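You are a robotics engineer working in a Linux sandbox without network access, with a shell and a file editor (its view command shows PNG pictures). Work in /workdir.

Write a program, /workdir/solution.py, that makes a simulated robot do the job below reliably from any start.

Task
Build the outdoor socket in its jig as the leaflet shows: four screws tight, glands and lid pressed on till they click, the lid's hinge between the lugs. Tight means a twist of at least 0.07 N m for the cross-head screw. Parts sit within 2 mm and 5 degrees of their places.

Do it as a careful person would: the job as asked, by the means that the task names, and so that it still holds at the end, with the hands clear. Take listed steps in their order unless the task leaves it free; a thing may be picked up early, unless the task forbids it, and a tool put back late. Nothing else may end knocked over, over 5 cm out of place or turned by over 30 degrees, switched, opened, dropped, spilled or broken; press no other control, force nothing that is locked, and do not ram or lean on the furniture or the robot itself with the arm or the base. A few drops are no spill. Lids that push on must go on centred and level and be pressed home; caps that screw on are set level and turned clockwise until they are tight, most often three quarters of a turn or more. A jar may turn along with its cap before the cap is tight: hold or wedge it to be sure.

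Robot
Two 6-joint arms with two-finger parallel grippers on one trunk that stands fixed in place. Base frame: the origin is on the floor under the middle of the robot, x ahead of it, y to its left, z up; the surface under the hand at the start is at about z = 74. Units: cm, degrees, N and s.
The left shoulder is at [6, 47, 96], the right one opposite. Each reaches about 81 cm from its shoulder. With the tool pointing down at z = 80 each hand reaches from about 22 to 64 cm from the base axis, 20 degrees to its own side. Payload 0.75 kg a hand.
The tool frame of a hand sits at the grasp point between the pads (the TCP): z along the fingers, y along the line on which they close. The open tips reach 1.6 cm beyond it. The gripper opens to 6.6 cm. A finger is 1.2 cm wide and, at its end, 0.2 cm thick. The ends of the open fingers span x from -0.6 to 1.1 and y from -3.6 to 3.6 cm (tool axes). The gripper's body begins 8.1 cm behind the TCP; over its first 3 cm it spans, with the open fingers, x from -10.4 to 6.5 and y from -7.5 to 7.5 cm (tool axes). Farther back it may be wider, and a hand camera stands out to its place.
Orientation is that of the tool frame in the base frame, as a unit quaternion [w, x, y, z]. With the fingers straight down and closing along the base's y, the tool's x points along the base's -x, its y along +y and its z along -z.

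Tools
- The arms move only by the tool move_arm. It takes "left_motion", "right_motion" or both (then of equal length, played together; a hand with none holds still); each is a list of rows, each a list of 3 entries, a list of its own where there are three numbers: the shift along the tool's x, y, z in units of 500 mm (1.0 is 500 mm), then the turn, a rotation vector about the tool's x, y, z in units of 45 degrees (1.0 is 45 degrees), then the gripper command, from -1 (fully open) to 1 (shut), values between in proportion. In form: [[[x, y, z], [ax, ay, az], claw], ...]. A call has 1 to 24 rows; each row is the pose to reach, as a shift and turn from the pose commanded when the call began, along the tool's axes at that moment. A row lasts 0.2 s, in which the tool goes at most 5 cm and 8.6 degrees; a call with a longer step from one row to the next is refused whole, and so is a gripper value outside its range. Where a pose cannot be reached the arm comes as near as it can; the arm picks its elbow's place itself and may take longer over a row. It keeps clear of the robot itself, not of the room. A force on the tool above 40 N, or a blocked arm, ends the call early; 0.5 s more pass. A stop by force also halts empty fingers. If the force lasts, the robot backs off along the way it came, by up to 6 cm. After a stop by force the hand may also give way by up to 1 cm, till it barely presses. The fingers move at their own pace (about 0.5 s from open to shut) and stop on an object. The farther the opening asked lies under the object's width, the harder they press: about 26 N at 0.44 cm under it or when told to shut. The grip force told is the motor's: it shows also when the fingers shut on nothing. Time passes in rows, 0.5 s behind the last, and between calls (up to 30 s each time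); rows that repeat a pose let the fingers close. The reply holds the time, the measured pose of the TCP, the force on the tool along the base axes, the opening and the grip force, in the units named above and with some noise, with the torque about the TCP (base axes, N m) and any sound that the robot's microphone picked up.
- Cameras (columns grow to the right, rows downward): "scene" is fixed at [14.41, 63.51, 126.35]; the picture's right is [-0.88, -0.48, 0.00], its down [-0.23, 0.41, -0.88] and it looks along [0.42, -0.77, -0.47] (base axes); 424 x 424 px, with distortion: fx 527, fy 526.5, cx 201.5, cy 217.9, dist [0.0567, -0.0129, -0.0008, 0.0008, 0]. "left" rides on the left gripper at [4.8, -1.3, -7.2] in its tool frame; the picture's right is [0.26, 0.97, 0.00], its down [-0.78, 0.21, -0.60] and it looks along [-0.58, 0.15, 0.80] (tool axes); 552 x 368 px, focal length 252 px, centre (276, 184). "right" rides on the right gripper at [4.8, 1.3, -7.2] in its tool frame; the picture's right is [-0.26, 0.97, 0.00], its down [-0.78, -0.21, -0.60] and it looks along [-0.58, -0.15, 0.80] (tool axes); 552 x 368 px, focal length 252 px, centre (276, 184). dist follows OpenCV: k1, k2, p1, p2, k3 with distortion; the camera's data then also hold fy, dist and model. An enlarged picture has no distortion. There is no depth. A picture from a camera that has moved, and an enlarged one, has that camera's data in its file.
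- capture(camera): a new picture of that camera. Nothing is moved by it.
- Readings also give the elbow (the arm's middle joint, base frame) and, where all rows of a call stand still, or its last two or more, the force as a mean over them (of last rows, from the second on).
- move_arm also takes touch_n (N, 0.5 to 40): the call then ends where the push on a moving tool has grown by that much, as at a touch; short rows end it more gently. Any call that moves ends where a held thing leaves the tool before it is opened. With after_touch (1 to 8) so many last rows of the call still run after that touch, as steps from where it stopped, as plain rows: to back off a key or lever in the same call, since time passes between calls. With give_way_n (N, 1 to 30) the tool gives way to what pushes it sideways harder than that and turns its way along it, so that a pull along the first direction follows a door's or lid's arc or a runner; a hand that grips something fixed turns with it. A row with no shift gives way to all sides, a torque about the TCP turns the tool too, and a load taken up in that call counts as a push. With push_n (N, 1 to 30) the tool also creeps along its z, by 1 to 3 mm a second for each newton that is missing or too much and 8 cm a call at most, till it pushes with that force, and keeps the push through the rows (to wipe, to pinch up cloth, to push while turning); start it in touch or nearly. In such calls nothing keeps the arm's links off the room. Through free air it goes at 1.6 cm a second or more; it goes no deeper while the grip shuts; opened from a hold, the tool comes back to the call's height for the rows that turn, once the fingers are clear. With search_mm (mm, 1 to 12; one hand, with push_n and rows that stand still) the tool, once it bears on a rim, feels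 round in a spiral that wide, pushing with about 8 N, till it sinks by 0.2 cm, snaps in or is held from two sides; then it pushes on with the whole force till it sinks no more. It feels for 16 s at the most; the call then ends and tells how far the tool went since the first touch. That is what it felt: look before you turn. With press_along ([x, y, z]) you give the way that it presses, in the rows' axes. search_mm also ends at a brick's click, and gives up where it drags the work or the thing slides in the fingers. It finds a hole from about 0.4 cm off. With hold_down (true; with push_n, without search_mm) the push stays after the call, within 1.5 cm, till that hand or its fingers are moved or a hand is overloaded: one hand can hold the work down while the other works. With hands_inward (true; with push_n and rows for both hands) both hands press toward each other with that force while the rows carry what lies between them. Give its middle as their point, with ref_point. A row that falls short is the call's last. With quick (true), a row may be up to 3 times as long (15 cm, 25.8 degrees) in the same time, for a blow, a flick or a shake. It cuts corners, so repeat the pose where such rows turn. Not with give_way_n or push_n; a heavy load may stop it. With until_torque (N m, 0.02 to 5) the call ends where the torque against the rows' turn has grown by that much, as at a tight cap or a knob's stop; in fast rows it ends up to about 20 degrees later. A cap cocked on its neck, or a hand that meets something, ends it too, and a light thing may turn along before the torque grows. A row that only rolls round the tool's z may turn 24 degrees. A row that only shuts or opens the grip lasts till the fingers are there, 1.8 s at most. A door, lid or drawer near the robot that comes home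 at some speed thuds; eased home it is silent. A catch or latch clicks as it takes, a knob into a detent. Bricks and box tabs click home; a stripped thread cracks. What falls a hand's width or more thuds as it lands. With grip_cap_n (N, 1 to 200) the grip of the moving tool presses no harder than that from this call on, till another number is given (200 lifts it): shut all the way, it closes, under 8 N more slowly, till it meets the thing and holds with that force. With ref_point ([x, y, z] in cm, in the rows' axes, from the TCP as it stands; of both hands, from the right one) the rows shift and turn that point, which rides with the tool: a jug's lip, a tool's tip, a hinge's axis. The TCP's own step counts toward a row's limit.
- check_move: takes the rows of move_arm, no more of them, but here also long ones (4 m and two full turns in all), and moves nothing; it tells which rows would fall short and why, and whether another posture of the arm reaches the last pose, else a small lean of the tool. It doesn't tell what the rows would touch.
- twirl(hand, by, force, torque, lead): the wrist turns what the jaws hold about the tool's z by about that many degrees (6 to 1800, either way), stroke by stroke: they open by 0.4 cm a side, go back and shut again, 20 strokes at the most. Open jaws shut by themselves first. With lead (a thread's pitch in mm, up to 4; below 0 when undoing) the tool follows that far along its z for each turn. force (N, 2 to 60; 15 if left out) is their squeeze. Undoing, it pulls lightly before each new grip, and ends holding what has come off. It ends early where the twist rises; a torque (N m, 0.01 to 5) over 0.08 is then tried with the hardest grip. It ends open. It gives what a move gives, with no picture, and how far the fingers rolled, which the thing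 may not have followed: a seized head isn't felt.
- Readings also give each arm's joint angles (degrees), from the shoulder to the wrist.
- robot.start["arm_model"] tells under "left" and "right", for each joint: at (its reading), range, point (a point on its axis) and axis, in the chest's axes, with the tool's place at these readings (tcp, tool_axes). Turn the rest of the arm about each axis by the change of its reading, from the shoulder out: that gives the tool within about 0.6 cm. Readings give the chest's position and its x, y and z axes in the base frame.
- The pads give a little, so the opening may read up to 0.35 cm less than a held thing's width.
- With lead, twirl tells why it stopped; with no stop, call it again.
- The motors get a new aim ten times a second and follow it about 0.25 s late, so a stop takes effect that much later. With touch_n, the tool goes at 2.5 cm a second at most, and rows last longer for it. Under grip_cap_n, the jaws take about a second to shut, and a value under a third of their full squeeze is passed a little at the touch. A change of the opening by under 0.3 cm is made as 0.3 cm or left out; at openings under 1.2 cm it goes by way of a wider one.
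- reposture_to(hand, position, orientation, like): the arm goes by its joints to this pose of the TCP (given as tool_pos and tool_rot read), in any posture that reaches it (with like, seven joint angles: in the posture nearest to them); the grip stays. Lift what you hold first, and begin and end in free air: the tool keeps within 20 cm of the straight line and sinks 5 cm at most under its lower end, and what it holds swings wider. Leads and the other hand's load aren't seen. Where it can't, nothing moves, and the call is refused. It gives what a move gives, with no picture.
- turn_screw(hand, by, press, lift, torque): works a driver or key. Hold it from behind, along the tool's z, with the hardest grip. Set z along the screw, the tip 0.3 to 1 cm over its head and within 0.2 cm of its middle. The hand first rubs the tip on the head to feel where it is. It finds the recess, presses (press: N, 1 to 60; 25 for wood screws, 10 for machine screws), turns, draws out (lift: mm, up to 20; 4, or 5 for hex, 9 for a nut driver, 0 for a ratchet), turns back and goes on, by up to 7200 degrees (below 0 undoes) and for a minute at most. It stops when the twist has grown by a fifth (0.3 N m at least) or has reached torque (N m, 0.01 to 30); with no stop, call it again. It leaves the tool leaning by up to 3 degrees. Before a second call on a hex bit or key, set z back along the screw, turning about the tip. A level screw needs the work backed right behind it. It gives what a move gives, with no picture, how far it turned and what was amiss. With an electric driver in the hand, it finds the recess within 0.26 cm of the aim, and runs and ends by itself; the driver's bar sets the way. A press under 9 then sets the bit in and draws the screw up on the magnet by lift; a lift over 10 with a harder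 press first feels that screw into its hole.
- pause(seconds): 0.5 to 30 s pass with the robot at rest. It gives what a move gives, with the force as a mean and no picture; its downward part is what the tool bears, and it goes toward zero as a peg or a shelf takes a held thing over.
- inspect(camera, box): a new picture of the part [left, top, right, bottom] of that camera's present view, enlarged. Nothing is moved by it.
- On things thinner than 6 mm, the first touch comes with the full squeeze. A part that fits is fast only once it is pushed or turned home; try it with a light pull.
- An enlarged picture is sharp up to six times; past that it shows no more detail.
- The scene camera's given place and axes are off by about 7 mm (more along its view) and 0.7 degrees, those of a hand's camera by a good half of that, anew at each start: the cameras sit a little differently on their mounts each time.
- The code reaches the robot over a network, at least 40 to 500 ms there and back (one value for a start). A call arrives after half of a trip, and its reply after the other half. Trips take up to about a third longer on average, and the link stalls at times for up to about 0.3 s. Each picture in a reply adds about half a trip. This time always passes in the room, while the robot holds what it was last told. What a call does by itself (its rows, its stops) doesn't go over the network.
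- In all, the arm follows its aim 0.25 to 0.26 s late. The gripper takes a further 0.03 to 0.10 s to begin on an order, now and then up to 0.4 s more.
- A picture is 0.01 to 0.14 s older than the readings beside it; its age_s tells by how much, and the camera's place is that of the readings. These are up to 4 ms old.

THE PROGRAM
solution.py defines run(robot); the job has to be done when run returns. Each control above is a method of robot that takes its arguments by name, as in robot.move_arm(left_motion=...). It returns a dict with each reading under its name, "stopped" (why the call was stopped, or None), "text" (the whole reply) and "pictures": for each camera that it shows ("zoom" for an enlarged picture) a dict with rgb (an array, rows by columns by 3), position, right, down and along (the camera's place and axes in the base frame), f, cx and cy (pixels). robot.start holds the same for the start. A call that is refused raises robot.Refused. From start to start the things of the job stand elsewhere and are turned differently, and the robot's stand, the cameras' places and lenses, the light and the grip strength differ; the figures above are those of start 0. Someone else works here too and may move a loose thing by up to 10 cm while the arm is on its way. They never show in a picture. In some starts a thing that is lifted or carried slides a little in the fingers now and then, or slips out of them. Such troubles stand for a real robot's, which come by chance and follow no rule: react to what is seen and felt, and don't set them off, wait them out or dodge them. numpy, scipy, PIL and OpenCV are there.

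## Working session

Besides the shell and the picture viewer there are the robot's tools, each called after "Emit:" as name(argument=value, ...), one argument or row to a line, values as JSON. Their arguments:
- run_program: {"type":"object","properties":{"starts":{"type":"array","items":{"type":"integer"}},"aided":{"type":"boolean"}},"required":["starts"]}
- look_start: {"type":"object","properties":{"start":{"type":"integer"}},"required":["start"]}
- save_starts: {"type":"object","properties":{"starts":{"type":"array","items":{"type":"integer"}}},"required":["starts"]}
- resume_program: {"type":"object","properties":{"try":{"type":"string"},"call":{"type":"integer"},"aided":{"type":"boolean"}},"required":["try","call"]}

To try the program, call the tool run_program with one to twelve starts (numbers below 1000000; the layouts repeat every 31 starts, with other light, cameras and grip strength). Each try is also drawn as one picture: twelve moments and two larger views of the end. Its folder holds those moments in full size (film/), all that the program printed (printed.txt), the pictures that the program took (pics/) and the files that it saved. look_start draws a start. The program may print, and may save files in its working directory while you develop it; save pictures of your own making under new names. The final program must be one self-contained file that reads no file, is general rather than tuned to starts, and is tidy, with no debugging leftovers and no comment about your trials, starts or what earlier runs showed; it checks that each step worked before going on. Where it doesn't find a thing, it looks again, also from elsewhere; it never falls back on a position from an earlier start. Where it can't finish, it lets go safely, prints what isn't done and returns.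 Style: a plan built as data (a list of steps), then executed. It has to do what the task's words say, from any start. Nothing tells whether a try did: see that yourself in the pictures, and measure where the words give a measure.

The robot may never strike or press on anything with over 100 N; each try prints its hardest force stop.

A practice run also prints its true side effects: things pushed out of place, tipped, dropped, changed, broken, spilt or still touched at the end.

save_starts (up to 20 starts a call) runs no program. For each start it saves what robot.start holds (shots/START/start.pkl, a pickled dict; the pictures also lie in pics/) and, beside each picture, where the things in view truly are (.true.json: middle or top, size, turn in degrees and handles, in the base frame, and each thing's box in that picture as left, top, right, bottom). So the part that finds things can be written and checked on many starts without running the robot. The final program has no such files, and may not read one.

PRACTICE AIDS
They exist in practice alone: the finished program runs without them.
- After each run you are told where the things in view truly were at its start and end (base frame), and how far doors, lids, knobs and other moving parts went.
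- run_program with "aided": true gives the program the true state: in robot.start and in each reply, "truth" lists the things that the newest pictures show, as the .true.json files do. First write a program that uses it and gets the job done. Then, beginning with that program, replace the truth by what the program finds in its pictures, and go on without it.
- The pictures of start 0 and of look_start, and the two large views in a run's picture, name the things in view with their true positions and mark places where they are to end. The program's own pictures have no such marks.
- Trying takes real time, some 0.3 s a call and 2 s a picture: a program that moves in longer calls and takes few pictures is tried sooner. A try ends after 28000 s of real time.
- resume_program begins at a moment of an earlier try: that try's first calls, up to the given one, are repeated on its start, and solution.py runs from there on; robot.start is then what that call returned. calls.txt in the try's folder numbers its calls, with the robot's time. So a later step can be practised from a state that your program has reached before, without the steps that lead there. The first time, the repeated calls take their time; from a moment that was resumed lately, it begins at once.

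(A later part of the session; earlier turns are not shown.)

```bash
cd /workdir && wc -l src/*.py dev/*.py
```

```text
    99 src/10_geom.py
   144 src/20_shape.py
   219 src/30_vision.py
   125 src/40_parts.py
   265 src/50_arm.py
   288 src/60_cell.py
   240 src/70_eyes.py
   172 src/80_hands.py
   108 src/83_driver.py
   285 src/85_job.py
    19 src/88_plan.py
    21 src/90_run.py
    80 dev/base0.py
    10 dev/e1.py
    20 dev/e10.py
    18 dev/e11.py
    27 dev/e12.py
    13 dev/e13.py
    12 dev/e14.py
    25 dev/e15.py
    12 dev/e16.py
    15 dev/e17.py
     2 dev/e18.py
    26 dev/e2.py
    16 dev/e3.py
     4 dev/e4.py
    13 dev/e5.py
    11 dev/e6.py
    14 dev/e7.py
    23 dev/e8.py
    14 dev/e9.py
     3 dev/ed.py
    11 dev/full.py
    98 dev/lib.py
    15 dev/m.py
     8 dev/mk.py
    10 dev/moved.py
    12 dev/t_cal.py
    14 dev/t_drv.py
    21 dev/t_find.py
    40 dev/t_plan.py
    12 dev/t_why.py
   101 dev/tail.py
    26 dev/u.py
    17 dev/v.py
  2728 total
```

```bash
cd /workdir && cat src/10_geom.py src/20_shape.py src/30_vision.py
```

```text
"""Builds the outdoor socket in its jig.

Lengths are in cm and angles in degrees.  Poses are 4x4 matrices.  Every part has a
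frame that is parallel to the jig's once the part is in place: x toward the lugs,
y along the glands, z up.
"""
import contextlib
import copy
import functools
import itertools
import math

import cv2
import numpy as np
from scipy.spatial import ConvexHull, cKDTree
from scipy.spatial.transform import Rotation

inv = np.linalg.inv
norm = np.linalg.norm
X, Y, Z = np.eye(3)
TABLE = 74.0
BACK = 70.5          # the hands keep before this line, behind which the leaflet stands
TRUNK = (18.5, 83.5)  # how far the robot's own body comes forward, and up
CORNERS = [(-1, -1), (-1, 1), (1, 1), (1, -1)]


# ---------------------------------------------------------------- geometry

def rot(vector):
    """Rotation matrix of a rotation vector."""
    return cv2.Rodrigues(np.radians(np.asarray(vector, float)))[0]


def rotvec(R):
    return np.degrees(Rotation.from_matrix(R[:3, :3]).as_rotvec())


def pose(p=(0, 0, 0), R=None):
    T = np.eye(4)
    T[:3, 3] = p
    if R is not None:
        T[:3, :3] = R[:3, :3]
    return T


def turned(vector):
    return pose(R=rot(vector))


def flat(x, y, z, yaw=0.0):
    return pose((x, y, z), rot(Z * yaw))


def apply(T, points):
    return np.asarray(points, float) @ T[:3, :3].T + T[:3, 3]


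def unit(v):
    return v / np.maximum(norm(v, axis=-1, keepdims=True), 1e-12)


def wrap(angle, period=360.0):
    return (angle + period / 2) % period - period / 2


def yaw_of(T):
    return np.degrees(np.arctan2(T[1, 0] - T[0, 1], T[0, 0] + T[1, 1]))


def angle_between(a, b):
    return np.degrees(np.arctan2(norm(np.cross(a, b)), a @ b))


def swing(a, b):
    """The smallest rotation that takes direction a to direction b."""
    return rot(unit(np.cross(a, b)) * angle_between(a, b))


def levelled(T, z=None):
    return flat(T[0, 3], T[1, 3], T[2, 3] if z is None else z, yaw_of(T))


def twist(d):
    """Pose of a six-vector: shift, then rotation vector."""
    return pose(d[:3], rot(d[3:]))


def untwist(T):
    return np.r_[T[:3, 3], rotvec(T)]


def between(A, B, t):
    return A @ twist(untwist(inv(A) @ B) * t)


def pointing(yaw, lean):
    """Tool axes with the fingers down, leaning by `lean` toward the heading `yaw`."""
    return rot(Z * yaw) @ rot(-Y * lean) @ np.diag([-1.0, 1.0, -1.0])


# ---------------------------------------------------------------- shapes

# Where two materials meet, the one that comes first here tells the edge's look:
# weights of log red, green and blue that give a higher sum on its side.
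LOOKS = {
    'blue': (-0.7, 0.0, 0.7), 'red': (0.7, -0.7, 0.0), 'yellow': (0.3, 0.3, -0.6), 'brass': (0.7, 0.0, -0.7),
    'hole': (0.0, -0.3, -0.7), 'black': (-0.6, -0.4, 0.0), 'white': (-0.5, 0.0, 1.2),
    'bright': (0.0, 0.3, 0.7), 'slate': (-0.9, -0.2, 0.2), 'steel': (-0.7, 0.0, 1.1),
    'brown': (1.0, -3.0, 1.8), 'wood': (0.0, 0.0, 0.0), 'plain': (0.0, 0.0, 0.0),
}
MATERIAL = {name: i for i, name in enumerate(LOOKS)}
LOOK = np.array(list(LOOKS.values()), np.float32)


def ring(radius, n=32, at=(0, 0), phase=0.0):
    a = np.radians(phase + np.arange(n) * 360 / n)
    return np.c_[np.cos(a), np.sin(a)] * radius + at


def rounded(hx, hy, r=0.0, at=(0, 0), n=5):
    """Outline of a rectangle with round corners, anticlockwise."""
    out = []
    for k, (sx, sy) in enumerate([(1, 1), (-1, 1), (-1, -1), (1, -1)]):
        a = np.radians(90 * k + np.linspace(0, 90, n if r else 1))
        out.append(np.c_[sx * (hx - r) + r * np.cos(a), sy * (hy - r) + r * np.sin(a)])
    return np.vstack(out) + at


def at_height(outline, z):
    return np.c_[outline, np.full(len(outline), z)]


def prism(outline, z0, z1):
    return np.vstack([at_height(outline, z0), at_height(outline, z1)])


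def lathe(profile, n=32, at=(0, 0)):
    return np.vstack([at_height(ring(r, n, at), z) for r, z in profile])


def bevelled(hx, hy, z0, z1, r, at=(0, 0)):
    """A block with all of its edges rounded."""
    out = []
    for a in np.radians([0, 30, 60, 85]):
        cut, rise = r * (1 - np.cos(a)), r * (1 - np.sin(a))
        out.append(prism(rounded(hx - cut, hy - cut, r - cut, at, 4), z0 + rise, z1 - rise))
    return np.vstack(out)


class Solid:
    """A convex piece of a shape.  `show`: 0 only hides, 1 gives its outline, 2 creases too."""

    def __init__(self, points, material, show=2):
        hull = ConvexHull(points)
        self.points = hull.points[hull.vertices]
        self.material, self.show = MATERIAL[material], show
        eq = hull.equations
        self.planes = eq[np.unique(eq.round(5), axis=0, return_index=True)[1]]
        face, k = np.nonzero(hull.neighbors > np.arange(len(eq))[:, None])
        other = hull.neighbors[face, k]
        bend = np.sum(eq[face, :3] * eq[other, :3], 1)
        keep = bend < 0.99999
        face, k, other = face[keep], k[keep], other[keep]
        self.a = hull.points[hull.simplices[face, (k + 1) % 3]]
        self.b = hull.points[hull.simplices[face, (k + 2) % 3]]
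        self.faces = eq[face], eq[other]
        self.sharp = bend[keep] < 0.6

    def moved(self, T):
        return Solid(apply(T, self.points), list(LOOKS)[self.material], self.show)

    def edges(self, eye):
        """Ends of the edges that may show, a direction across each, and its being a crease."""
        one, two = (f[:, :3] @ eye + f[:, 3] > 0 for f in self.faces)
        crease = one & two & self.sharp & (self.show > 1)
        keep = ((one != two) | crease) & (self.show > 0)
        out = np.where(crease[:, None], self.faces[0][:, :3] - self.faces[1][:, :3],
                       self.faces[0][:, :3] + self.faces[1][:, :3])
        return self.a[keep], self.b[keep], out[keep], crease[keep]


class Mark:
    """A closed outline on a face.  With a depth it is a hole that one sees through."""

    def __init__(self, outline, z, material, frame=None, depth=0.0, inside=True):
        frame = np.eye(4) if frame is None else frame
        self.a = apply(frame, at_height(outline, z))
        self.b = np.roll(self.a, -1, 0)
        self.up = frame[:3, 2]
        self.out = unit(np.cross(self.b - self.a, self.up))
        self.material, self.depth, self.inside = MATERIAL[material], depth, inside

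    def moved(self, T):
        mark, R = copy.copy(self), T[:3, :3].T
        mark.a, mark.b, mark.up, mark.out = apply(T, self.a), apply(T, self.b), self.up @ R, self.out @ R
        return mark

    def edges(self, eye):
        """Ends of the edges, the direction away from the material, and how far each is sunk."""
        sight = unit(eye - self.a)
        rise = sight @ self.up
        far_wall = (np.sum(sight * self.out, 1) < 0) * self.depth
        keep = rise > 0.3
        if self.depth:
            centre = self.a.mean(0)
            shift = (sight / np.maximum(rise, 0.1)[:, None] - self.up) * self.depth
            moved = self.a + np.where(far_wall[:, None] > 0, shift, -shift)
            keep &= norm(moved - centre, axis=1) < norm(self.a - centre, axis=1)
        out = self.out if self.inside else -self.out
        return self.a[keep], self.b[keep], out[keep], far_wall[keep]


class Shape:
    """Convex solids and marks in one frame."""

    def __init__(self, solids, marks=()):
        self.solids, self.marks = list(solids), list(marks)
        self.points = np.vstack([s.points for s in self.solids])
        self.low, self.high = self.points.min(0), self.points.max(0)
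        self.centre = (self.low + self.high) / 2
        self.planes = np.vstack([s.planes for s in self.solids]).astype(np.float32)
        self.first = np.cumsum([0] + [len(s.planes) for s in self.solids])[:-1]
        self.materials = np.array([s.material for s in self.solids])
        for s in self.solids:
            for one, two in (s.faces, s.faces[::-1]):
                s.sharp &= self.distance((s.a + s.b) / 2 + 0.03 * one[:, :3] - 0.02 * two[:, :3]) > 0

    def cast(self, eye, rays):
        """For each ray eye + t * ray: the first t at which it hits, and the material there."""
        height = self.planes[:, :3] @ eye.astype(np.float32) + self.planes[:, 3]
        rate = self.planes[:, :3] @ rays.T.astype(np.float32)
        rate[rate == 0] = 1e-9
        t = -height[:, None] / rate
        enter = np.maximum.reduceat(np.where(rate < 0, t, -np.inf), self.first)
        leave = np.minimum.reduceat(np.where(rate > 0, t, np.inf), self.first)
        enter[(enter >= leave) | (enter < 0)] = np.inf
        return enter.min(0), self.materials[enter.argmin(0)]

    def distance(self, points):
        """How far outside the points are (a lower bound near corners; below 0 inside)."""
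        height = self.planes[:, :3] @ points.T.astype(np.float32) + self.planes[:, 3:]
        return np.maximum.reduceat(height, self.first).min(0)


# ---------------------------------------------------------------- vision

class Picture:
    """One picture, with the camera's pose as the robot reads it."""

    def __init__(self, data):
        self.rgb = data['rgb']
        self.f, self.centre = float(data['f']), np.array([data['cx'], data['cy']], float) - 0.5
        axes = np.c_[data['right'], data['down'], data['along']]
        self.T = pose(data['position'], Rotation.from_matrix(axes).as_matrix())
        self.size = np.array(self.rgb.shape[1::-1])
        self.smooth = cv2.GaussianBlur(self.rgb.astype(np.float32), (0, 0), 0.8)

    def pixels(self, points):
        """Pixels of points that are given in the camera's frame."""
        return points[..., :2] / np.maximum(points[..., 2:], 0.1) * self.f + self.centre

    def rays(self, pixels):
        d = (np.asarray(pixels, float) - self.centre) / self.f
        return np.concatenate([d, np.ones_like(d[..., :1])], -1)

    def holds(self, pixels, margin=3):
        return np.all((pixels >= margin) & (pixels < self.size - 1 - margin), -1)

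    def off_bench(self, pixels):
        """Which pixels show the room behind the bench, or its wood at so flat an angle that it glares."""
        d = unit(self.rays(pixels)) @ self.T[:3, :3].T
        far = self.T[0, 3] + d[:, 0] * (self.T[2, 3] - TABLE) / np.maximum(-d[:, 2], 0.01)
        return (d[:, 2] > -0.25) | (far > BACK)

    def colours(self, pixels):
        pixels = pixels.astype(np.float32)
        return cv2.remap(self.smooth, pixels[..., 0], pixels[..., 1], cv2.INTER_LINEAR,
                         borderMode=cv2.BORDER_REPLICATE)


def cast(scene, rays):
    """Depth, material and number of the shape that each ray of the camera meets."""
    depth = np.full(len(rays), np.inf)
    material = np.full(len(rays), MATERIAL['wood'])
    owner = np.full(len(rays), -1)
    for i, (shape, T) in enumerate(scene):
        back = inv(T)
        d, m = shape.cast(back[:3, 3], rays @ back[:3, :3].T)
        near = d < depth
        depth[near], material[near], owner[near] = d[near], m[near], i
    return depth, material, owner


def along_edges(pic, T, a, b, spacing):
    """Evenly spaced points on the segments a-b, and the segment that each lies on."""
    length = norm(pic.pixels(apply(T, a)) - pic.pixels(apply(T, b)), axis=1)
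    length = np.minimum(length, 1500) * (np.minimum(apply(T, a)[:, 2], apply(T, b)[:, 2]) > 1)
    ends = np.cumsum(length)
    s = np.arange(spacing / 2, ends[-1] if len(ends) else 0, spacing)
    i = np.searchsorted(ends, s)
    return b[i] + (a[i] - b[i]) * ((ends[i] - s) / length[i])[:, None], i


class Outline:
    """The edges that a shape at pose T (camera frame) shows among other shapes."""

    def __init__(self, pic, shape, T, others=(), spacing=4.0):
        eye = inv(T)[:3, 3]
        rows = [np.zeros((0, 14))]
        for piece in shape.solids + shape.marks:
            a, b, out, extra = piece.edges(eye)
            if len(a):
                sunk = extra[:, None] * piece.up if isinstance(piece, Mark) else np.zeros_like(a)
                kind = np.full(len(a), 2) if isinstance(piece, Mark) else extra
                rows.append(np.c_[a, b, out, sunk, kind, np.full(len(a), piece.material)])
        rows = np.vstack(rows)
        top, i = along_edges(pic, T, rows[:, 0:3], rows[:, 3:6], spacing)
        seen = pic.holds(pic.pixels(apply(T, top)))
        top, rows = top[seen], rows[i[seen]]
        self.P, self.D = top - rows[:, 9:12], unit(rows[:, 3:6] - rows[:, 0:3])
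        kind, material = rows[:, 12].astype(int), rows[:, 13].astype(int)
        u, n = self.project(pic, T)
        outward = pic.pixels(apply(T, self.P + 0.01 * rows[:, 6:9])) - u
        self.D[np.sum(outward * n, 1) < 0] *= -1
        n = self.project(pic, T)[1]
        C = apply(T, top)
        u, z, count = pic.pixels(C), C[:, 2], len(C)
        scene = [(shape, T)] + list(others)
        depth, met, owner = cast(scene, pic.rays(np.vstack([u - 1.2 * n, u + 1.2 * n])))
        d_in, d_out, m_in, m_out = depth[:count], depth[count:], met[:count], met[count:]
        slack = 0.03 + 5 * z / pic.f
        grazed = (owner[:count] == 0) & (kind == 0) & (m_in == material)
        free = np.minimum(d_in + 3 * grazed, d_out) > z - slack
        own = (d_in < z + 6 * slack) & (owner[:count] == 0)
        m_in = np.where(kind == 2, material, m_in)
        differs = (m_in != m_out) | (kind == 2)
        mine = (m_in <= m_out) | (kind == 2)
        known = differs & ~(np.isinf(d_out) & pic.off_bench(u) & (kind != 2))
        self.look = np.where(mine[:, None], LOOK[m_in], -LOOK[m_out]) * known[:, None]
        keep = free & ((kind == 2) | own & (differs | (kind == 1) | (d_out > z + 0.25 + slack)))
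        dark = (MATERIAL['black'], MATERIAL['slate'])
        keep &= ~(np.isin(m_in, dark) & np.isin(m_out, dark) & (kind != 2))
        keep &= ~((kind == 1) & (m_in != material))
        if others:
            wide = cast(others, pic.rays(np.vstack([u - 5 * n, u + 5 * n])))[0].reshape(2, -1)
            keep &= wide.min(0) > z - 0.6
        self.P, self.D, self.look = self.P[keep], self.D[keep], self.look[keep]
        self.signed = self.look.any(1)

    def project(self, pic, T):
        """Pixels of the points, and the edges' outward normals there."""
        u = pic.pixels(apply(T, self.P))
        t = unit(pic.pixels(apply(T, self.P + 0.01 * self.D)) - u)
        return u, np.c_[t[:, 1], -t[:, 0]]

    def slopes(self, pic, T, pivot):
        """How far each point moves along its normal per cm and per degree about the pivot."""
        u, n = self.project(pic, T)
        C = apply(T, self.P)
        g = np.c_[n, -np.sum(n * C[:, :2], 1) / C[:, 2]] * (pic.f / C[:, 2:])
        g = g @ T[:3, :3]
        return np.c_[g, np.radians(np.cross(self.P - pivot, g))]

    def search(self, pic, T, reach):
        """Edges of the picture across each point: their offsets and how well they suit."""
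        u, n = self.project(pic, T)
        s = np.arange(-reach - 3, reach + 4)
        t = np.c_[-n[:, 1], n[:, 0]]
        line = u[:, None] + s[:, None] * n[:, None]
        c = sum(pic.colours(line + k * t[:, None]) for k in (-1.5, 0, 1.5)) / 3
        step = np.log(c[:, :-4] + 10) - np.log(c[:, 4:] + 10)
        slope = c[:, 1:-3] - c[:, 3:-1]
        plain = np.where(self.signed[:, None], 0.25, 0.6) * norm(step, axis=2) / 1.7
        suits = np.einsum('nsk,nk->ns', step, self.look)
        suits = np.where(self.signed[:, None], np.maximum(suits, plain * 0.6), plain)
        g = norm(slope, axis=2)
        left, mid, right = g[:, :-2], g[:, 1:-1], g[:, 2:]
        peak = (mid >= left) & (mid > right)
        offset = s[3:-3] + np.where(peak, 0.5 * (left - right) / np.minimum(left - 2 * mid + right, -1e-6), 0)
        suits = suits[:, 1:-1] ** 2
        return u, n, offset, peak * suits / (suits + 0.15 ** 2) * pic.holds(line[:, 3:-3], 1)


class Fit:
    """A pose in the camera's frame, with the share of the outline that the picture bears out."""

    def __init__(self, T, score=0.0, count=0, info=None, evidence=-np.inf):
        self.T, self.score, self.count, self.shown, self.evidence = T, score, count, 1.0, evidence
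        self.info = np.zeros((6, 6)) if info is None else info


def spread(across, up, tilt, yaw):
    """Prior weights for a pose that is known to so many cm and degrees in its own axes."""
    return np.diag(1 / np.array([across, across, up, tilt, tilt, yaw], float) ** 2)


def refine(pic, shape, T, others=(), prior=None, mean=None, widths=(5, 2.5, 1.2, 0.8), spacing=4.0):
    """Moves a pose till the shape's outline lies on the picture's edges."""
    prior = spread(1, 1, 5, 8) if prior is None else prior
    mean = T if mean is None else mean
    fit = Fit(T)
    blur = np.hypot(0.4, 0.008 * pic.f / max(apply(T, shape.centre)[2], 3))
    for width in widths:
        outline = Outline(pic, shape, T, others, spacing)
        if len(outline.P) < 8:
            return Fit(T)
        trust = 60 / (60 + len(outline.P) * spacing / 4) / (blur + 0.3 * width) ** 2
        for _ in range(2):
            _, _, offset, weight = outline.search(pic, T, int(2.5 * width + 2))
            J = outline.slopes(pic, T, np.zeros(3))
            away, d = untwist(inv(mean) @ T), np.zeros(6)
            for _ in range(6):
                near = weight * np.exp(-0.5 * ((offset - (J @ d)[:, None]) / width) ** 2)
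                total = near.sum(1)
                w = trust * total / (total + 0.25)
                aim = np.sum(near * offset, 1) / np.maximum(total, 1e-9)
                info = (J.T * w) @ J
                d = np.linalg.solve(info + prior, (J.T * w) @ aim - prior @ away)
            T = T @ twist(d)
        share, borne = np.where(outline.signed, 1.0, 0.3), np.minimum(near.max(1) * 1.3, 1)
        fit = Fit(T, float(borne @ share / share.sum()), len(J), info, np.sum(borne - 0.35))
    return fit


def sweep(pic, shape, guesses, reach, others=(), grain=2.0, keep=1):
    """Slides each guessed pose across the picture, shrunk by `grain`, by up to `reach` pixels.

    Gives the best ones, each as it looks there and as it was turned in the guess.
    """
    small = cv2.resize(pic.smooth, None, fx=1 / grain, fy=1 / grain, interpolation=cv2.INTER_AREA)
    small = cv2.GaussianBlur(np.log(small + 10), (0, 0), 0.8)
    gx, gy = (cv2.Sobel(small, cv2.CV_32F, *d) / 3 for d in ((1, 0), (0, 1)))
    k = int(np.ceil(reach / grain))
    maps, found = {}, []

    def response(look, sector):
        if (look, sector) not in maps:
            a = sector * np.pi / 8
            g = -(gx * np.cos(a) + gy * np.sin(a)), gx * np.sin(a) - gy * np.cos(a)
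            across, along = (v @ np.float32(look) if any(look) else norm(v, axis=2) * 0.35 for v in g)
            v = np.maximum(across - 0.8 * np.abs(along), 0) ** 2
            maps[look, sector] = np.pad(v / (v + 0.12 ** 2), k + 1)
        return maps[look, sector]

    for T in guesses:
        outline = Outline(pic, shape, T, others, 3.0 * grain)
        if len(outline.P) < 8:
            continue
        u, n = outline.project(pic, T)
        u = np.clip((u + 0.5) / grain, 0, np.array(small.shape[1::-1]) - 1).astype(int) + 1
        sectors = np.round(np.arctan2(n[:, 1], n[:, 0]) * 8 / np.pi).astype(int) % 16
        share = np.where(outline.signed, 1.0, 0.3)
        total = np.zeros((2 * k + 1, 2 * k + 1), np.float32)
        for (i, j), look, sector, w in zip(u, outline.look.tolist(), sectors, share):
            total += w * response(tuple(look), sector)[j:j + 2 * k + 1, i:i + 2 * k + 1]
        j, i = np.unravel_index(total.argmax(), total.shape)
        centre = apply(T, shape.centre)
        ray = pic.rays(pic.pixels(centre) + np.array([i - k, j - k]) * grain)
        slid = pose(R=swing(centre, ray)) @ T
        found.append((total[j, i] / (share.sum() + 5), slid, pose(slid[:3, 3], T)))
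    return [f[1:] for f in sorted(found, key=lambda f: -f[0])[:keep]]
```

```bash
cd /workdir && cat src/40_parts.py src/50_arm.py
```

```text
# ---------------------------------------------------------------- the things

HOLE = 2.29          # the screw holes lie this far off both axes
BOX_HEIGHT = 5.0
POCKET = 0.76        # height of the rim of the pocket in the box
FLANGE = 5.6         # height of the insert's flange over the plate
GLAND_HEIGHT = 1.92  # of the gland holes' middle in the box
BORE_DEPTH = 6.4     # how deep the driver's bit stands in the tool block
PLATE = 75.4         # height of the jig's plate
GLAND_PLACES = [(2.05, y, 0) for y in (-3.5, 3.72)]                  # on the stand
SCREW_PLACES = [(-2.19, y, 0.9) for y in (5.5, 1.9, -1.7, -5.3)]


def make_jig():
    inner, outer, leg, top = 3.075, 3.83, 1.905, 5.61
    solids = [Solid(bevelled(6.16, 6.16, TABLE - PLATE - 0.1, 0, 0.15), 'slate', 1)]
    section = [(inner, 0), (outer, 0), (outer, top), (inner + 0.24, top), (inner, top - 0.52)]
    for sx, sy in CORNERS:
        bolt = lathe([(0.465, 0), (0.38, 0.09), (0.14, 0.15)], 16, (sx * 5.14, sy * 5.14))
        wall = np.array([(a, b, z) for a, z in section for b in (leg, a)])
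        solids += [Solid(bolt, 'bright', 1), Solid(wall * (sx, sy, 1), 'steel'),
                   Solid(wall[:, [1, 0, 2]] * (sx, sy, 1), 'steel')]
    return Shape(solids)


def make_box():
    inner, outline = 2.705, rounded(3, 3, 0.55)
    solids, marks, mouth = [Solid(prism(outline, 0, 0.3), 'white', 1)], [], []
    wall = np.vstack([outline[outline[:, 0] >= np.abs(outline[:, 1]) - 1e-6], [(inner, inner), (inner, -inner)]])
    arc = ring(0.44, 16, (HOLE, HOLE))[12:7:-1]
    boss = np.vstack([[(inner, HOLE - 0.44)], arc, [(HOLE - 0.44, inner)]])
    for k in range(4):
        F = turned(Z * 90 * k)
        solids.append(Solid(apply(F, prism(wall, 0, BOX_HEIGHT)), 'white', 1))
        solids.append(Solid(apply(F, prism(np.vstack([boss, [(inner, inner)]]), 0, BOX_HEIGHT)), 'white', 0))
        marks.append(Mark(ring(0.2, 16, (HOLE, HOLE)), BOX_HEIGHT, 'hole', F))
        mouth.append(boss @ F[:2, :2].T)
    solids.append(Solid(prism(rounded(2.0, 1.11), 0, POCKET), 'white', 0))
    marks += [Mark(np.vstack(mouth), BOX_HEIGHT, 'hole')] + [Mark(rounded(*r), POCKET, 'plain') for r in ((2.0, 1.11), (1.74, 0.82))]
    for side in (-1, 1):
        F = pose(Z * GLAND_HEIGHT, rot(X * 90 * side))
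        marks += [Mark(ring(0.97, 24), 3, 'plain', F), Mark(ring(0.97, 24), -inner, 'plain', F)]
    return Shape(solids, marks)


def make_strip():
    marks = [Mark(ring(0.244, 16, (1.1 * i, 0.4 * j)), 1.43, 'brass') for i in (-1, 0, 1) for j in (-1, 1)]
    marks += [Mark(ring(0.22, 16, (1.1 * i, 0)), 0.81, 'brass', pose(Z * 0.6, rot(X * 90 * j)))
              for i in (-1, 0, 1) for j in (-1, 1)]
    return Shape([Solid(bevelled(1.7, 0.8, 0, 1.4, 0.12), 'white', 1)], marks)


def make_gasket():
    holes = [ring(2.6, 48)] + [ring(0.287, 16, (HOLE * sx, HOLE * sy)) for sx, sy in CORNERS]
    return Shape([Solid(prism(rounded(3, 3, 0.59), 0, 0.2), 'black', 1)],
                 [Mark(h, 0.2, 'black', depth=0.2, inside=False) for h in holes])


def make_insert():
    """Its origin lies on the underside of the flange."""
    solids = [Solid(prism(rounded(3, 3, 0.6), 0, 0.4), 'blue'), Solid(lathe([(2.31, 0.4), (2.31, 1.11)], 48), 'blue'),
              Solid(lathe([(2.0, -2.9), (2.0, 0)], 12), 'black', 0)]
    solids += [Solid(bevelled(0.4, 0.16, 0.3, 1.5, 0.1, (2.8, 1.2 * s)), 'blue', 1) for s in (-1, 1)]
    return Shape(solids, [Mark(ring(0.24, 16, (HOLE * sx, HOLE * sy)), 0.4, 'blue', inside=False) for sx, sy in CORNERS])


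def make_lid():
    return Shape([Solid(lathe([(2.65, 0), (2.65, 0.8), (2.605, 0.905), (2.5, 0.95)], 48), 'blue', 1),
                  Solid(bevelled(0.42, 0.91, 0.37, 1.15, 0.12, (2.72, 0)), 'blue', 1),
                  Solid(bevelled(0.6, 0.87, 0.3, 0.74, 0.05, (-2.58, 0)), 'blue', 1)])


def make_gland():
    """Its origin lies on its shoulder; the thread points down."""
    flange = np.vstack([ring(1.185, 6, phase=a) for a in (-9, 9)])
    return Shape([Solid(lathe([(1.15, 0.37), (1.15, 0.87), (0.99, 1.145), (0.745, 1.345), (0.41, 1.39)]), 'white', 1),
                  Solid(prism(flange, 0, 0.37), 'white', 1), Solid(lathe([(0.96, -0.88), (0.96, 0)], 24), 'white', 1)],
                 [Mark(ring(0.36, 20), 1.39, 'plain'), Mark(ring(0.295, 20), 1.33, 'plain', depth=2.2)])


def make_screw():
    """Its origin lies on top of its head, whose side is a mirror and gives no outline."""
    return Shape([Solid(lathe([(0.46, -0.37), (0.46, -0.12), (0.366, 0)], 24), 'plain', 0),
                  Solid(lathe([(0.2, -1.98), (0.253, -1.93), (0.253, -0.37)], 24), 'bright', 1)],
                 [Mark(ring(0.366), 0, 'bright'), Mark(ring(0.285), 0, 'bright', inside=False)])


def make_driver():
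    """Its origin is the tip of its bit."""
    solids = [Solid(bevelled(2.1, 2.06, 11.41, 22, 0.57), 'blue', 1),
              Solid(lathe([(0.7, 8.6), (1.49, 9.68), (1.49, 11.4)], 24), 'black', 1),
              Solid(bevelled(1.57, 0.394, 10.11, 11.0, 0.1, (-1.57, 0)), 'red', 1),
              Solid(lathe([(0.08, 0), (0.29, 0.72), (0.29, 2.1)], 24), 'black', 1),
              Solid(lathe([(0.34, 2.1), (0.34, 8.6)], 24), 'black', 1)]
    return Shape(solids, [Mark(rounded(1.5, 3.09), 2.1, 'black', pose(Z * 15.9, rot(X * 90 * s))) for s in (-1, 1)])


def make_block():
    """The tool block with the hand driver in it, about the hole for the electric one."""
    handle = lathe([(1.0, 2.9), (1.48, 8.7), (1.5, 11.3), (1.1, 12.6)], 24, (0, -8.15))
    return Shape([Solid(prism(rounded(3.5, 9.5, 0, (0, -4.2)), -7, 0), 'wood', 0), Solid(handle, 'yellow', 1)],
                 [Mark(ring(0.55, 24), 0, 'hole')])


@functools.lru_cache(maxsize=8)
def make_fingers(opening):
    """The fingers in the tool's frame.  Only their straight front part gives an outline."""
    solids = []
    for s in (-1, 1):
        def section(back):
            return [(x, s * (opening / 2 + y), 1.6 - back) for x in (-0.11 - 0.36 * back, 0.86 + 0.205 * back)
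                    for y in (0.1 * back, 0.23 + 0.432 * back)]
        root = [(x, s * (opening / 2 + y), z) for x, z in ((-2.7, -4.3), (2.9, -3.7), (2.9, -4.8), (2.1, -6.8), (-2.1, -6.8))
                for y in (0.6, 2.7)]
        solids += [Solid(section(0) + section(3.6), 'black', 1), Solid(section(3.5) + root, 'black', 0)]
    return Shape(solids)


JIG, BOX, STRIP, GASKET, INSERT, LID = make_jig(), make_box(), make_strip(), make_gasket(), make_insert(), make_lid()
GLAND, SCREW, DRIVER, BLOCK = make_gland(), make_screw(), make_driver(), make_block()
BORE = Shape([Solid(prism(ring(0.55), -0.1, 0), 'wood', 0)], BLOCK.marks)
STAND = Shape([Solid(prism(rounded(4.5, 8.5), -1.3, 0), 'brown', 1)])
REST = Shape([Solid(prism(rounded(4, 2), -1.3, -1.0), 'wood', 0)] +
             [Solid(prism(rounded(0.4, 1.9, 0, (x, 0)), -1.0, 0), 'wood', 0) for x in (-2.7, 2.7)])

# ---------------------------------------------------------------- the arms

class Trouble(Exception):
    """A step did not go as it should."""


class Slipped(Trouble):
    """What the hand held has left it."""


OPEN = 6.6
TIP = np.array([0.375, 0, 1.6])          # between the fingers' ends, in the tool's frame
TOOL_AXES = np.array([[0.0, 0, 1], [0, 1, 0], [-1, 0, 0]])
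# Joints: heading, upper arm's pitch, elbow's bend, forearm's roll, wrist's pitch, wrist's roll.
JOINT_LOW = np.array([-170, -175, 12, -175, -100, -175.0])
JOINT_HIGH = np.array([170, -9.5, 140, 175, 121, 175.0])
EASY = np.array([0, -60, 60, 0, 60, 0.0])
FRICTION = np.array([0.35, 0.72, 0.5, 0.15, 0.2, 0.25])      # half of each joint's dead band
SAG = np.array([0, 0.65, -0.25, 0, 0.35, 0])                 # where each rests, from its aim
STIFFNESS = np.array([125.0, 440, 390, 100, 200, 60])        # N cm per degree


def about(axis, angle):
    c, s = math.cos(math.radians(angle)), math.sin(math.radians(angle))
    return np.array([[[1, 0, 0], [0, c, -s], [0, s, c]], [[c, 0, s], [0, 1, 0], [-s, 0, c]],
                     [[c, -s, 0], [s, c, 0], [0, 0, 1]]][axis])


class Arm:
    """One arm, steered by its joints so that their friction and softness can be made up for.

    The hand truly lies a little off the pose that the motors read: `shift` and `tilt` hold the
    difference, as last seen through its camera.
    """

    def __init__(self, robot, side):
        self.robot, self.side = robot, side
        self.sign = 1 if side == 'right' else -1
        model = robot.start['arm_model'][side]
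        points = np.array(model['point'])
        self.shoulder = points[1] + robot.start['chest position']
        self.upper, self.fore = norm(points[3] - points[1]), norm(points[5] - points[3])
        self.hand = norm(model['tcp'] - points[5])
        self.shift, self.tilt = np.zeros(3), np.eye(3)
        self.held = self.grip = self.grasped = self.lifted = None
        self.heard = ''
        self.read(robot.start)
        self.lens = Picture(robot.start['pictures'][side])
        self.camera = inv(self.reading) @ self.lens.T
        self.aim, self.claw = self.q.copy(), -1.0
        self.sag, self.way = SAG.copy(), np.zeros(6)
        self.sighted = self.q + 100

    # ---- kinematics

    def read(self, reply):
        w, x, y, z = reply[self.side + '_tool_rot']
        self.reading = pose(reply[self.side + '_tool_pos'], Rotation.from_quat([x, y, z, w]).as_matrix())
        wrist = np.array(reply[self.side + '_joint angles'][4:]) * (self.sign, 1, self.sign)
        self.q = min(self.postures(self.reading), key=lambda q: np.abs(wrap(q[3:] - wrist)).sum())
        self.width = reply[self.side + '_grip_width']
        self.force = np.array(reply.get(self.side + '_mean force', reply[self.side + '_wrist_force']))

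    def true(self, reading):
        return pose(reading[:3, 3] + self.shift, self.tilt @ reading[:3, :3])

    @property
    def T(self):
        return self.true(self.reading)

    def links(self, q):
        """The tool's pose as it would be read, and a point on each joint's axis with the axis."""
        base = about(2, q[0])
        elbow = self.shoulder + base @ about(1, q[1])[:, 0] * self.upper
        fore = base @ about(1, q[1] + q[2])
        wrist = elbow + fore[:, 0] * self.fore
        rolled = fore @ about(0, q[3])
        hand = rolled @ about(1, q[4]) @ about(0, q[5])
        points = np.array([self.shoulder, self.shoulder, elbow, wrist, wrist, wrist])
        axes = np.array([Z, base[:, 1], base[:, 1], fore[:, 0], rolled[:, 1], hand[:, 0]])
        return pose(wrist + hand[:, 0] * self.hand, hand @ TOOL_AXES), points, axes

    def tool(self, q):
        return self.true(self.links(q)[0])

    def postures(self, reading):
        """The two sets of joint angles that give a reading, whether the joints allow them or not."""
        x, y, z = reading[:3, 3] - reading[:3, 2] * self.hand - self.shoulder
        c = (x * x + y * y + z * z - self.upper ** 2 - self.fore ** 2) / (2 * self.upper * self.fore)
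        bend = math.acos(min(max(c, -1), 1))
        pitch = -math.atan2(z, math.hypot(x, y)) - math.atan2(
            self.fore * math.sin(bend), self.upper + self.fore * math.cos(bend))
        arm = [math.degrees(a) for a in (math.atan2(y, x), pitch, bend)]
        W = (about(2, arm[0]) @ about(1, arm[1] + arm[2])).T @ reading[:3, :3] @ TOOL_AXES.T
        a, b, c = np.degrees([math.atan2(W[1, 0], -W[2, 0]), math.acos(min(max(W[0, 0], -1), 1)),
                              math.atan2(W[0, 1], W[0, 2])])
        return np.array([arm + [a, b, c], arm + [wrap(a + 180), -b, wrap(c + 180)]])

    def solve(self, T, near=EASY, spare=0.0):
        """Joint angles for a tool pose, the wrist as near to `near` as may be; None if there are none."""
        both = self.postures(pose(T[:3, 3] - self.shift, self.tilt.T @ T[:3, :3]))
        spare = spare * np.array([1, 1, 2, 2, 1, 2])
        both = both[np.all((both > JOINT_LOW + spare) & (both < JOINT_HIGH - spare), 1)]
        return min(both, key=lambda q: np.abs(q - near)[3:] @ (1, 1, 0.3), default=None)

    def line(self, T, step=1.0, q=None):
        """Joint angles along the straight way to a pose."""
        path = [self.q if q is None else q]
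        start = self.tool(path[0])
        d = untwist(inv(start) @ T)
        count = int(np.ceil(max(norm(d[:3]) / step, norm(d[3:]) / (3 * step), 1e-3)))
        for k in range(1, count + 1):
            path.append(self.solve(start @ twist(d * k / count), path[-1]))
            if path[-1] is None or np.abs(path[-1] - path[-2]).max() > 40:
                raise Trouble('the %s arm cannot go straight to where it should' % self.side)
        return path[1:]

    def give(self, q, force, point):
        """How far the joints yield to a force that the tool exerts at a point of its frame."""
        T, points, axes = self.links(q)
        return np.sum(axes * np.cross(apply(T, point) - points, force), 1) / STIFFNESS

    @staticmethod
    def apart(a, b):
        return np.abs(a - b) @ (1, 1, 0.6, 0.3, 0.3, 0.2)

    def doubt(self):
        """By how many cm and degrees the hand's pose may be off, from how it has moved since it was corrected."""
        moved = self.apart(self.q, self.sighted)
        return min(0.05 + 0.015 * moved, 1.0), min(0.3 + 0.03 * moved, 3.0)

    def off(self, T, point=TIP):
        """From where a point of the tool would be at pose T to where it is."""
        return apply(self.T, point) - apply(T, point)

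    # ---- moves

    def rows(self, aims):
        start = inv(self.links(self.aim)[0])
        steps = [untwist(start @ self.links(q)[0]) for q in aims]
        for last, d in zip(steps, steps[1:]):
            d[3:] = min(d[3:], d[3:] - 360 * unit(d[3:]), key=lambda turn: norm(turn - last[3:]))
        return {self.side + '_motion': [[(d[:3] / 50).tolist(), (d[3:] / 45).tolist(), float(self.claw)]
                                        for d in steps]}

    def allowed(self, aims):
        """Whether the robot lets the arm through these joint angles."""
        return 'short' not in self.robot.check_move(**self.rows(aims))['text']

    def send(self, aims, rest=1, **options):
        """Has the motors run through these joint angles.  Tells why they stopped early, if so."""
        path = [self.aim]
        for q in aims:
            for pieces in itertools.count(1):
                piece = [path[-1] + (q - path[-1]) * k / pieces for k in range(pieces + 1)]
                tools = [self.links(p)[0] for p in piece]
                steps = np.array([untwist(inv(a) @ b) for a, b in zip(tools, tools[1:])])
                if norm(steps[:, :3], axis=1).max() < 4.5 and norm(steps[:, 3:], axis=1).max() < 8:
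                    break
            path += piece[1:]
        path = path[1:] + path[-1:] * rest
        for part in np.array_split(path, (len(path) + 23) // 24):
            reply = self.robot.move_arm(**self.rows(part), **options)
            self.read(reply)
            self.aim = part[-1].copy()
            self.heard += reply['text']
            if reply['stopped']:
                self.aim = self.q.copy()
            if self.held and self.width < max(self.grasped - 0.6, self.grasped / 2):
                lost, self.held = self.held, None
                lost.T = self.T @ self.grip
                lost.lose()
                raise Slipped('the %s slipped out of the fingers' % lost.name)
            if reply['stopped']:
                return reply['stopped']
            if 'out of reach' in reply['text']:
                self.reset()
                raise Trouble('the %s arm fell short of a pose' % self.side)
        return None

    def reset(self):
        """Makes the pose that is commanded the one that is read."""
        x, y, z, w = Rotation.from_matrix(self.reading[:3, :3]).as_quat()
        self.aim = self.q.copy()
        with contextlib.suppress(self.robot.Refused):
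            self.read(self.robot.reposture_to(hand=self.side, position=self.reading[:3, 3].tolist(),
                                              orientation=[w, x, y, z]))

    def follow(self, path, learn=0.6, rest=1, **options):
        """Runs the joints along a path, each aimed ahead by its friction and its sag."""
        start, last, aims = self.q, self.q, []
        way = np.where(np.abs(path[-1] - start) > 0.05, np.sign(path[-1] - start), 0)
        for k, q in enumerate(path):
            moving = np.abs(q - last) > 0.25
            way = np.where(moving, np.sign(q - last), way)
            last = np.where(moving, q, last)
            aims += [p + way * FRICTION - self.sag for p in ([start, q] if k == 0 else [q])]
        stopped = self.send(aims, rest, **options)
        if not stopped:
            moved = np.abs(np.array(path) - start).max(0) > 0.3
            self.sag += learn * np.clip(self.q - path[-1], -1.5, 1.5) * moved
        self.way = way
        return stopped

    def go(self, T, step=1.0, **options):
        return self.follow(self.line(T, step), **options)

    def settle(self, T, way=-Z, point=TIP, within=0.08, depth=0.2, tries=6):
        """Comes to rest at T with every joint last turned as it will turn when going on along `way`.

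        Tells whether a point of the tool got to `within` of its place across that way, and to `depth` along it.
        """
        q = self.line(T)[-1]
        back = self.line(pose(-way * 0.7) @ T, q=q)[-1] - q
        back = np.where(back < 0, -1, 1) * np.maximum(np.abs(back), 0.4)
        for attempt in range(tries):
            lead = self.line(self.tool(q + back))
            stopped = self.follow(lead + [q + back * k for k in (1, 0.65, 0.35, 0.15, 0)], learn=max(0.8 / (1 + attempt / 2), 0.3), rest=2)
            if stopped:
                raise Trouble('the %s arm was stopped: %s' % (self.side, stopped))
            if self.near(T, way, point, within, depth):
                return True
        return False

    def near(self, T, way, point, within, depth):
        off = self.off(T, point)
        return norm(np.cross(off, way)) < within and abs(off @ way) < depth

    def feel(self, T, way, beyond, point=TIP, force=3.0, step=0.2):
        """Goes on along `way` to T and `beyond`, in steps, till it meets that force.  Gives how far short of T it is."""
        short, free = -self.off(T, point) @ way, self.force
        for left in np.arange(short - step, -beyond - step, -step):
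            q = self.line(pose(-way * left) @ T)[-1]
            self.way = np.where(np.abs(q - self.q) > 0.5, np.sign(q - self.q), self.way)
            stopped = self.send([q + self.way * FRICTION - self.sag], rest=2)
            short = -self.off(T, point) @ way
            print('   feel left %.2f short %.2f' % (left, short), self.off(T, point).round(2), (self.force - free).round(1))  # DEV
            if stopped or (free - self.force) @ way > force or short - left > 0.6 + force / 12:
                break
        return short

    def wriggle(self, T, way, point, strokes, depth):
        """Bears on toward T, beyond what the tool touches, to one side after another.  Tells whether it got to `depth` of T."""
        for stroke in strokes:
            self.go(pose(stroke) @ T, learn=0, rest=2)
            print('   wriggle', np.round(stroke, 2), self.off(T, point).round(2), self.force.round(1))  # DEV
            if -self.off(T, point) @ way < depth:
                return True
        return False

    def push(self, forces, point=TIP, T=None, rest=3):
        """Exerts these forces in turn at a point of the tool, which stays at T or where it is."""
        q = self.q if T is None else self.line(T)[-1]
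        loads = [self.give(q, force, point) for force in forces]
        return self.send([q - self.sag + d + np.clip(2 * d, -0.7 * FRICTION, 0.7 * FRICTION) for d in loads], rest)

    def jaws(self, opening, squeeze=200):
        """Sets the opening; 0 shuts the fingers with at most that force."""
        self.claw = float(np.clip(1 - 2 * opening / OPEN, -1, 1))
        for _ in range(4):
            before = self.width
            self.send([self.aim], rest=4, grip_cap_n=squeeze)
            if abs(self.width - opening) < 0.15 or abs(self.width - before) < 0.05:
                break
```

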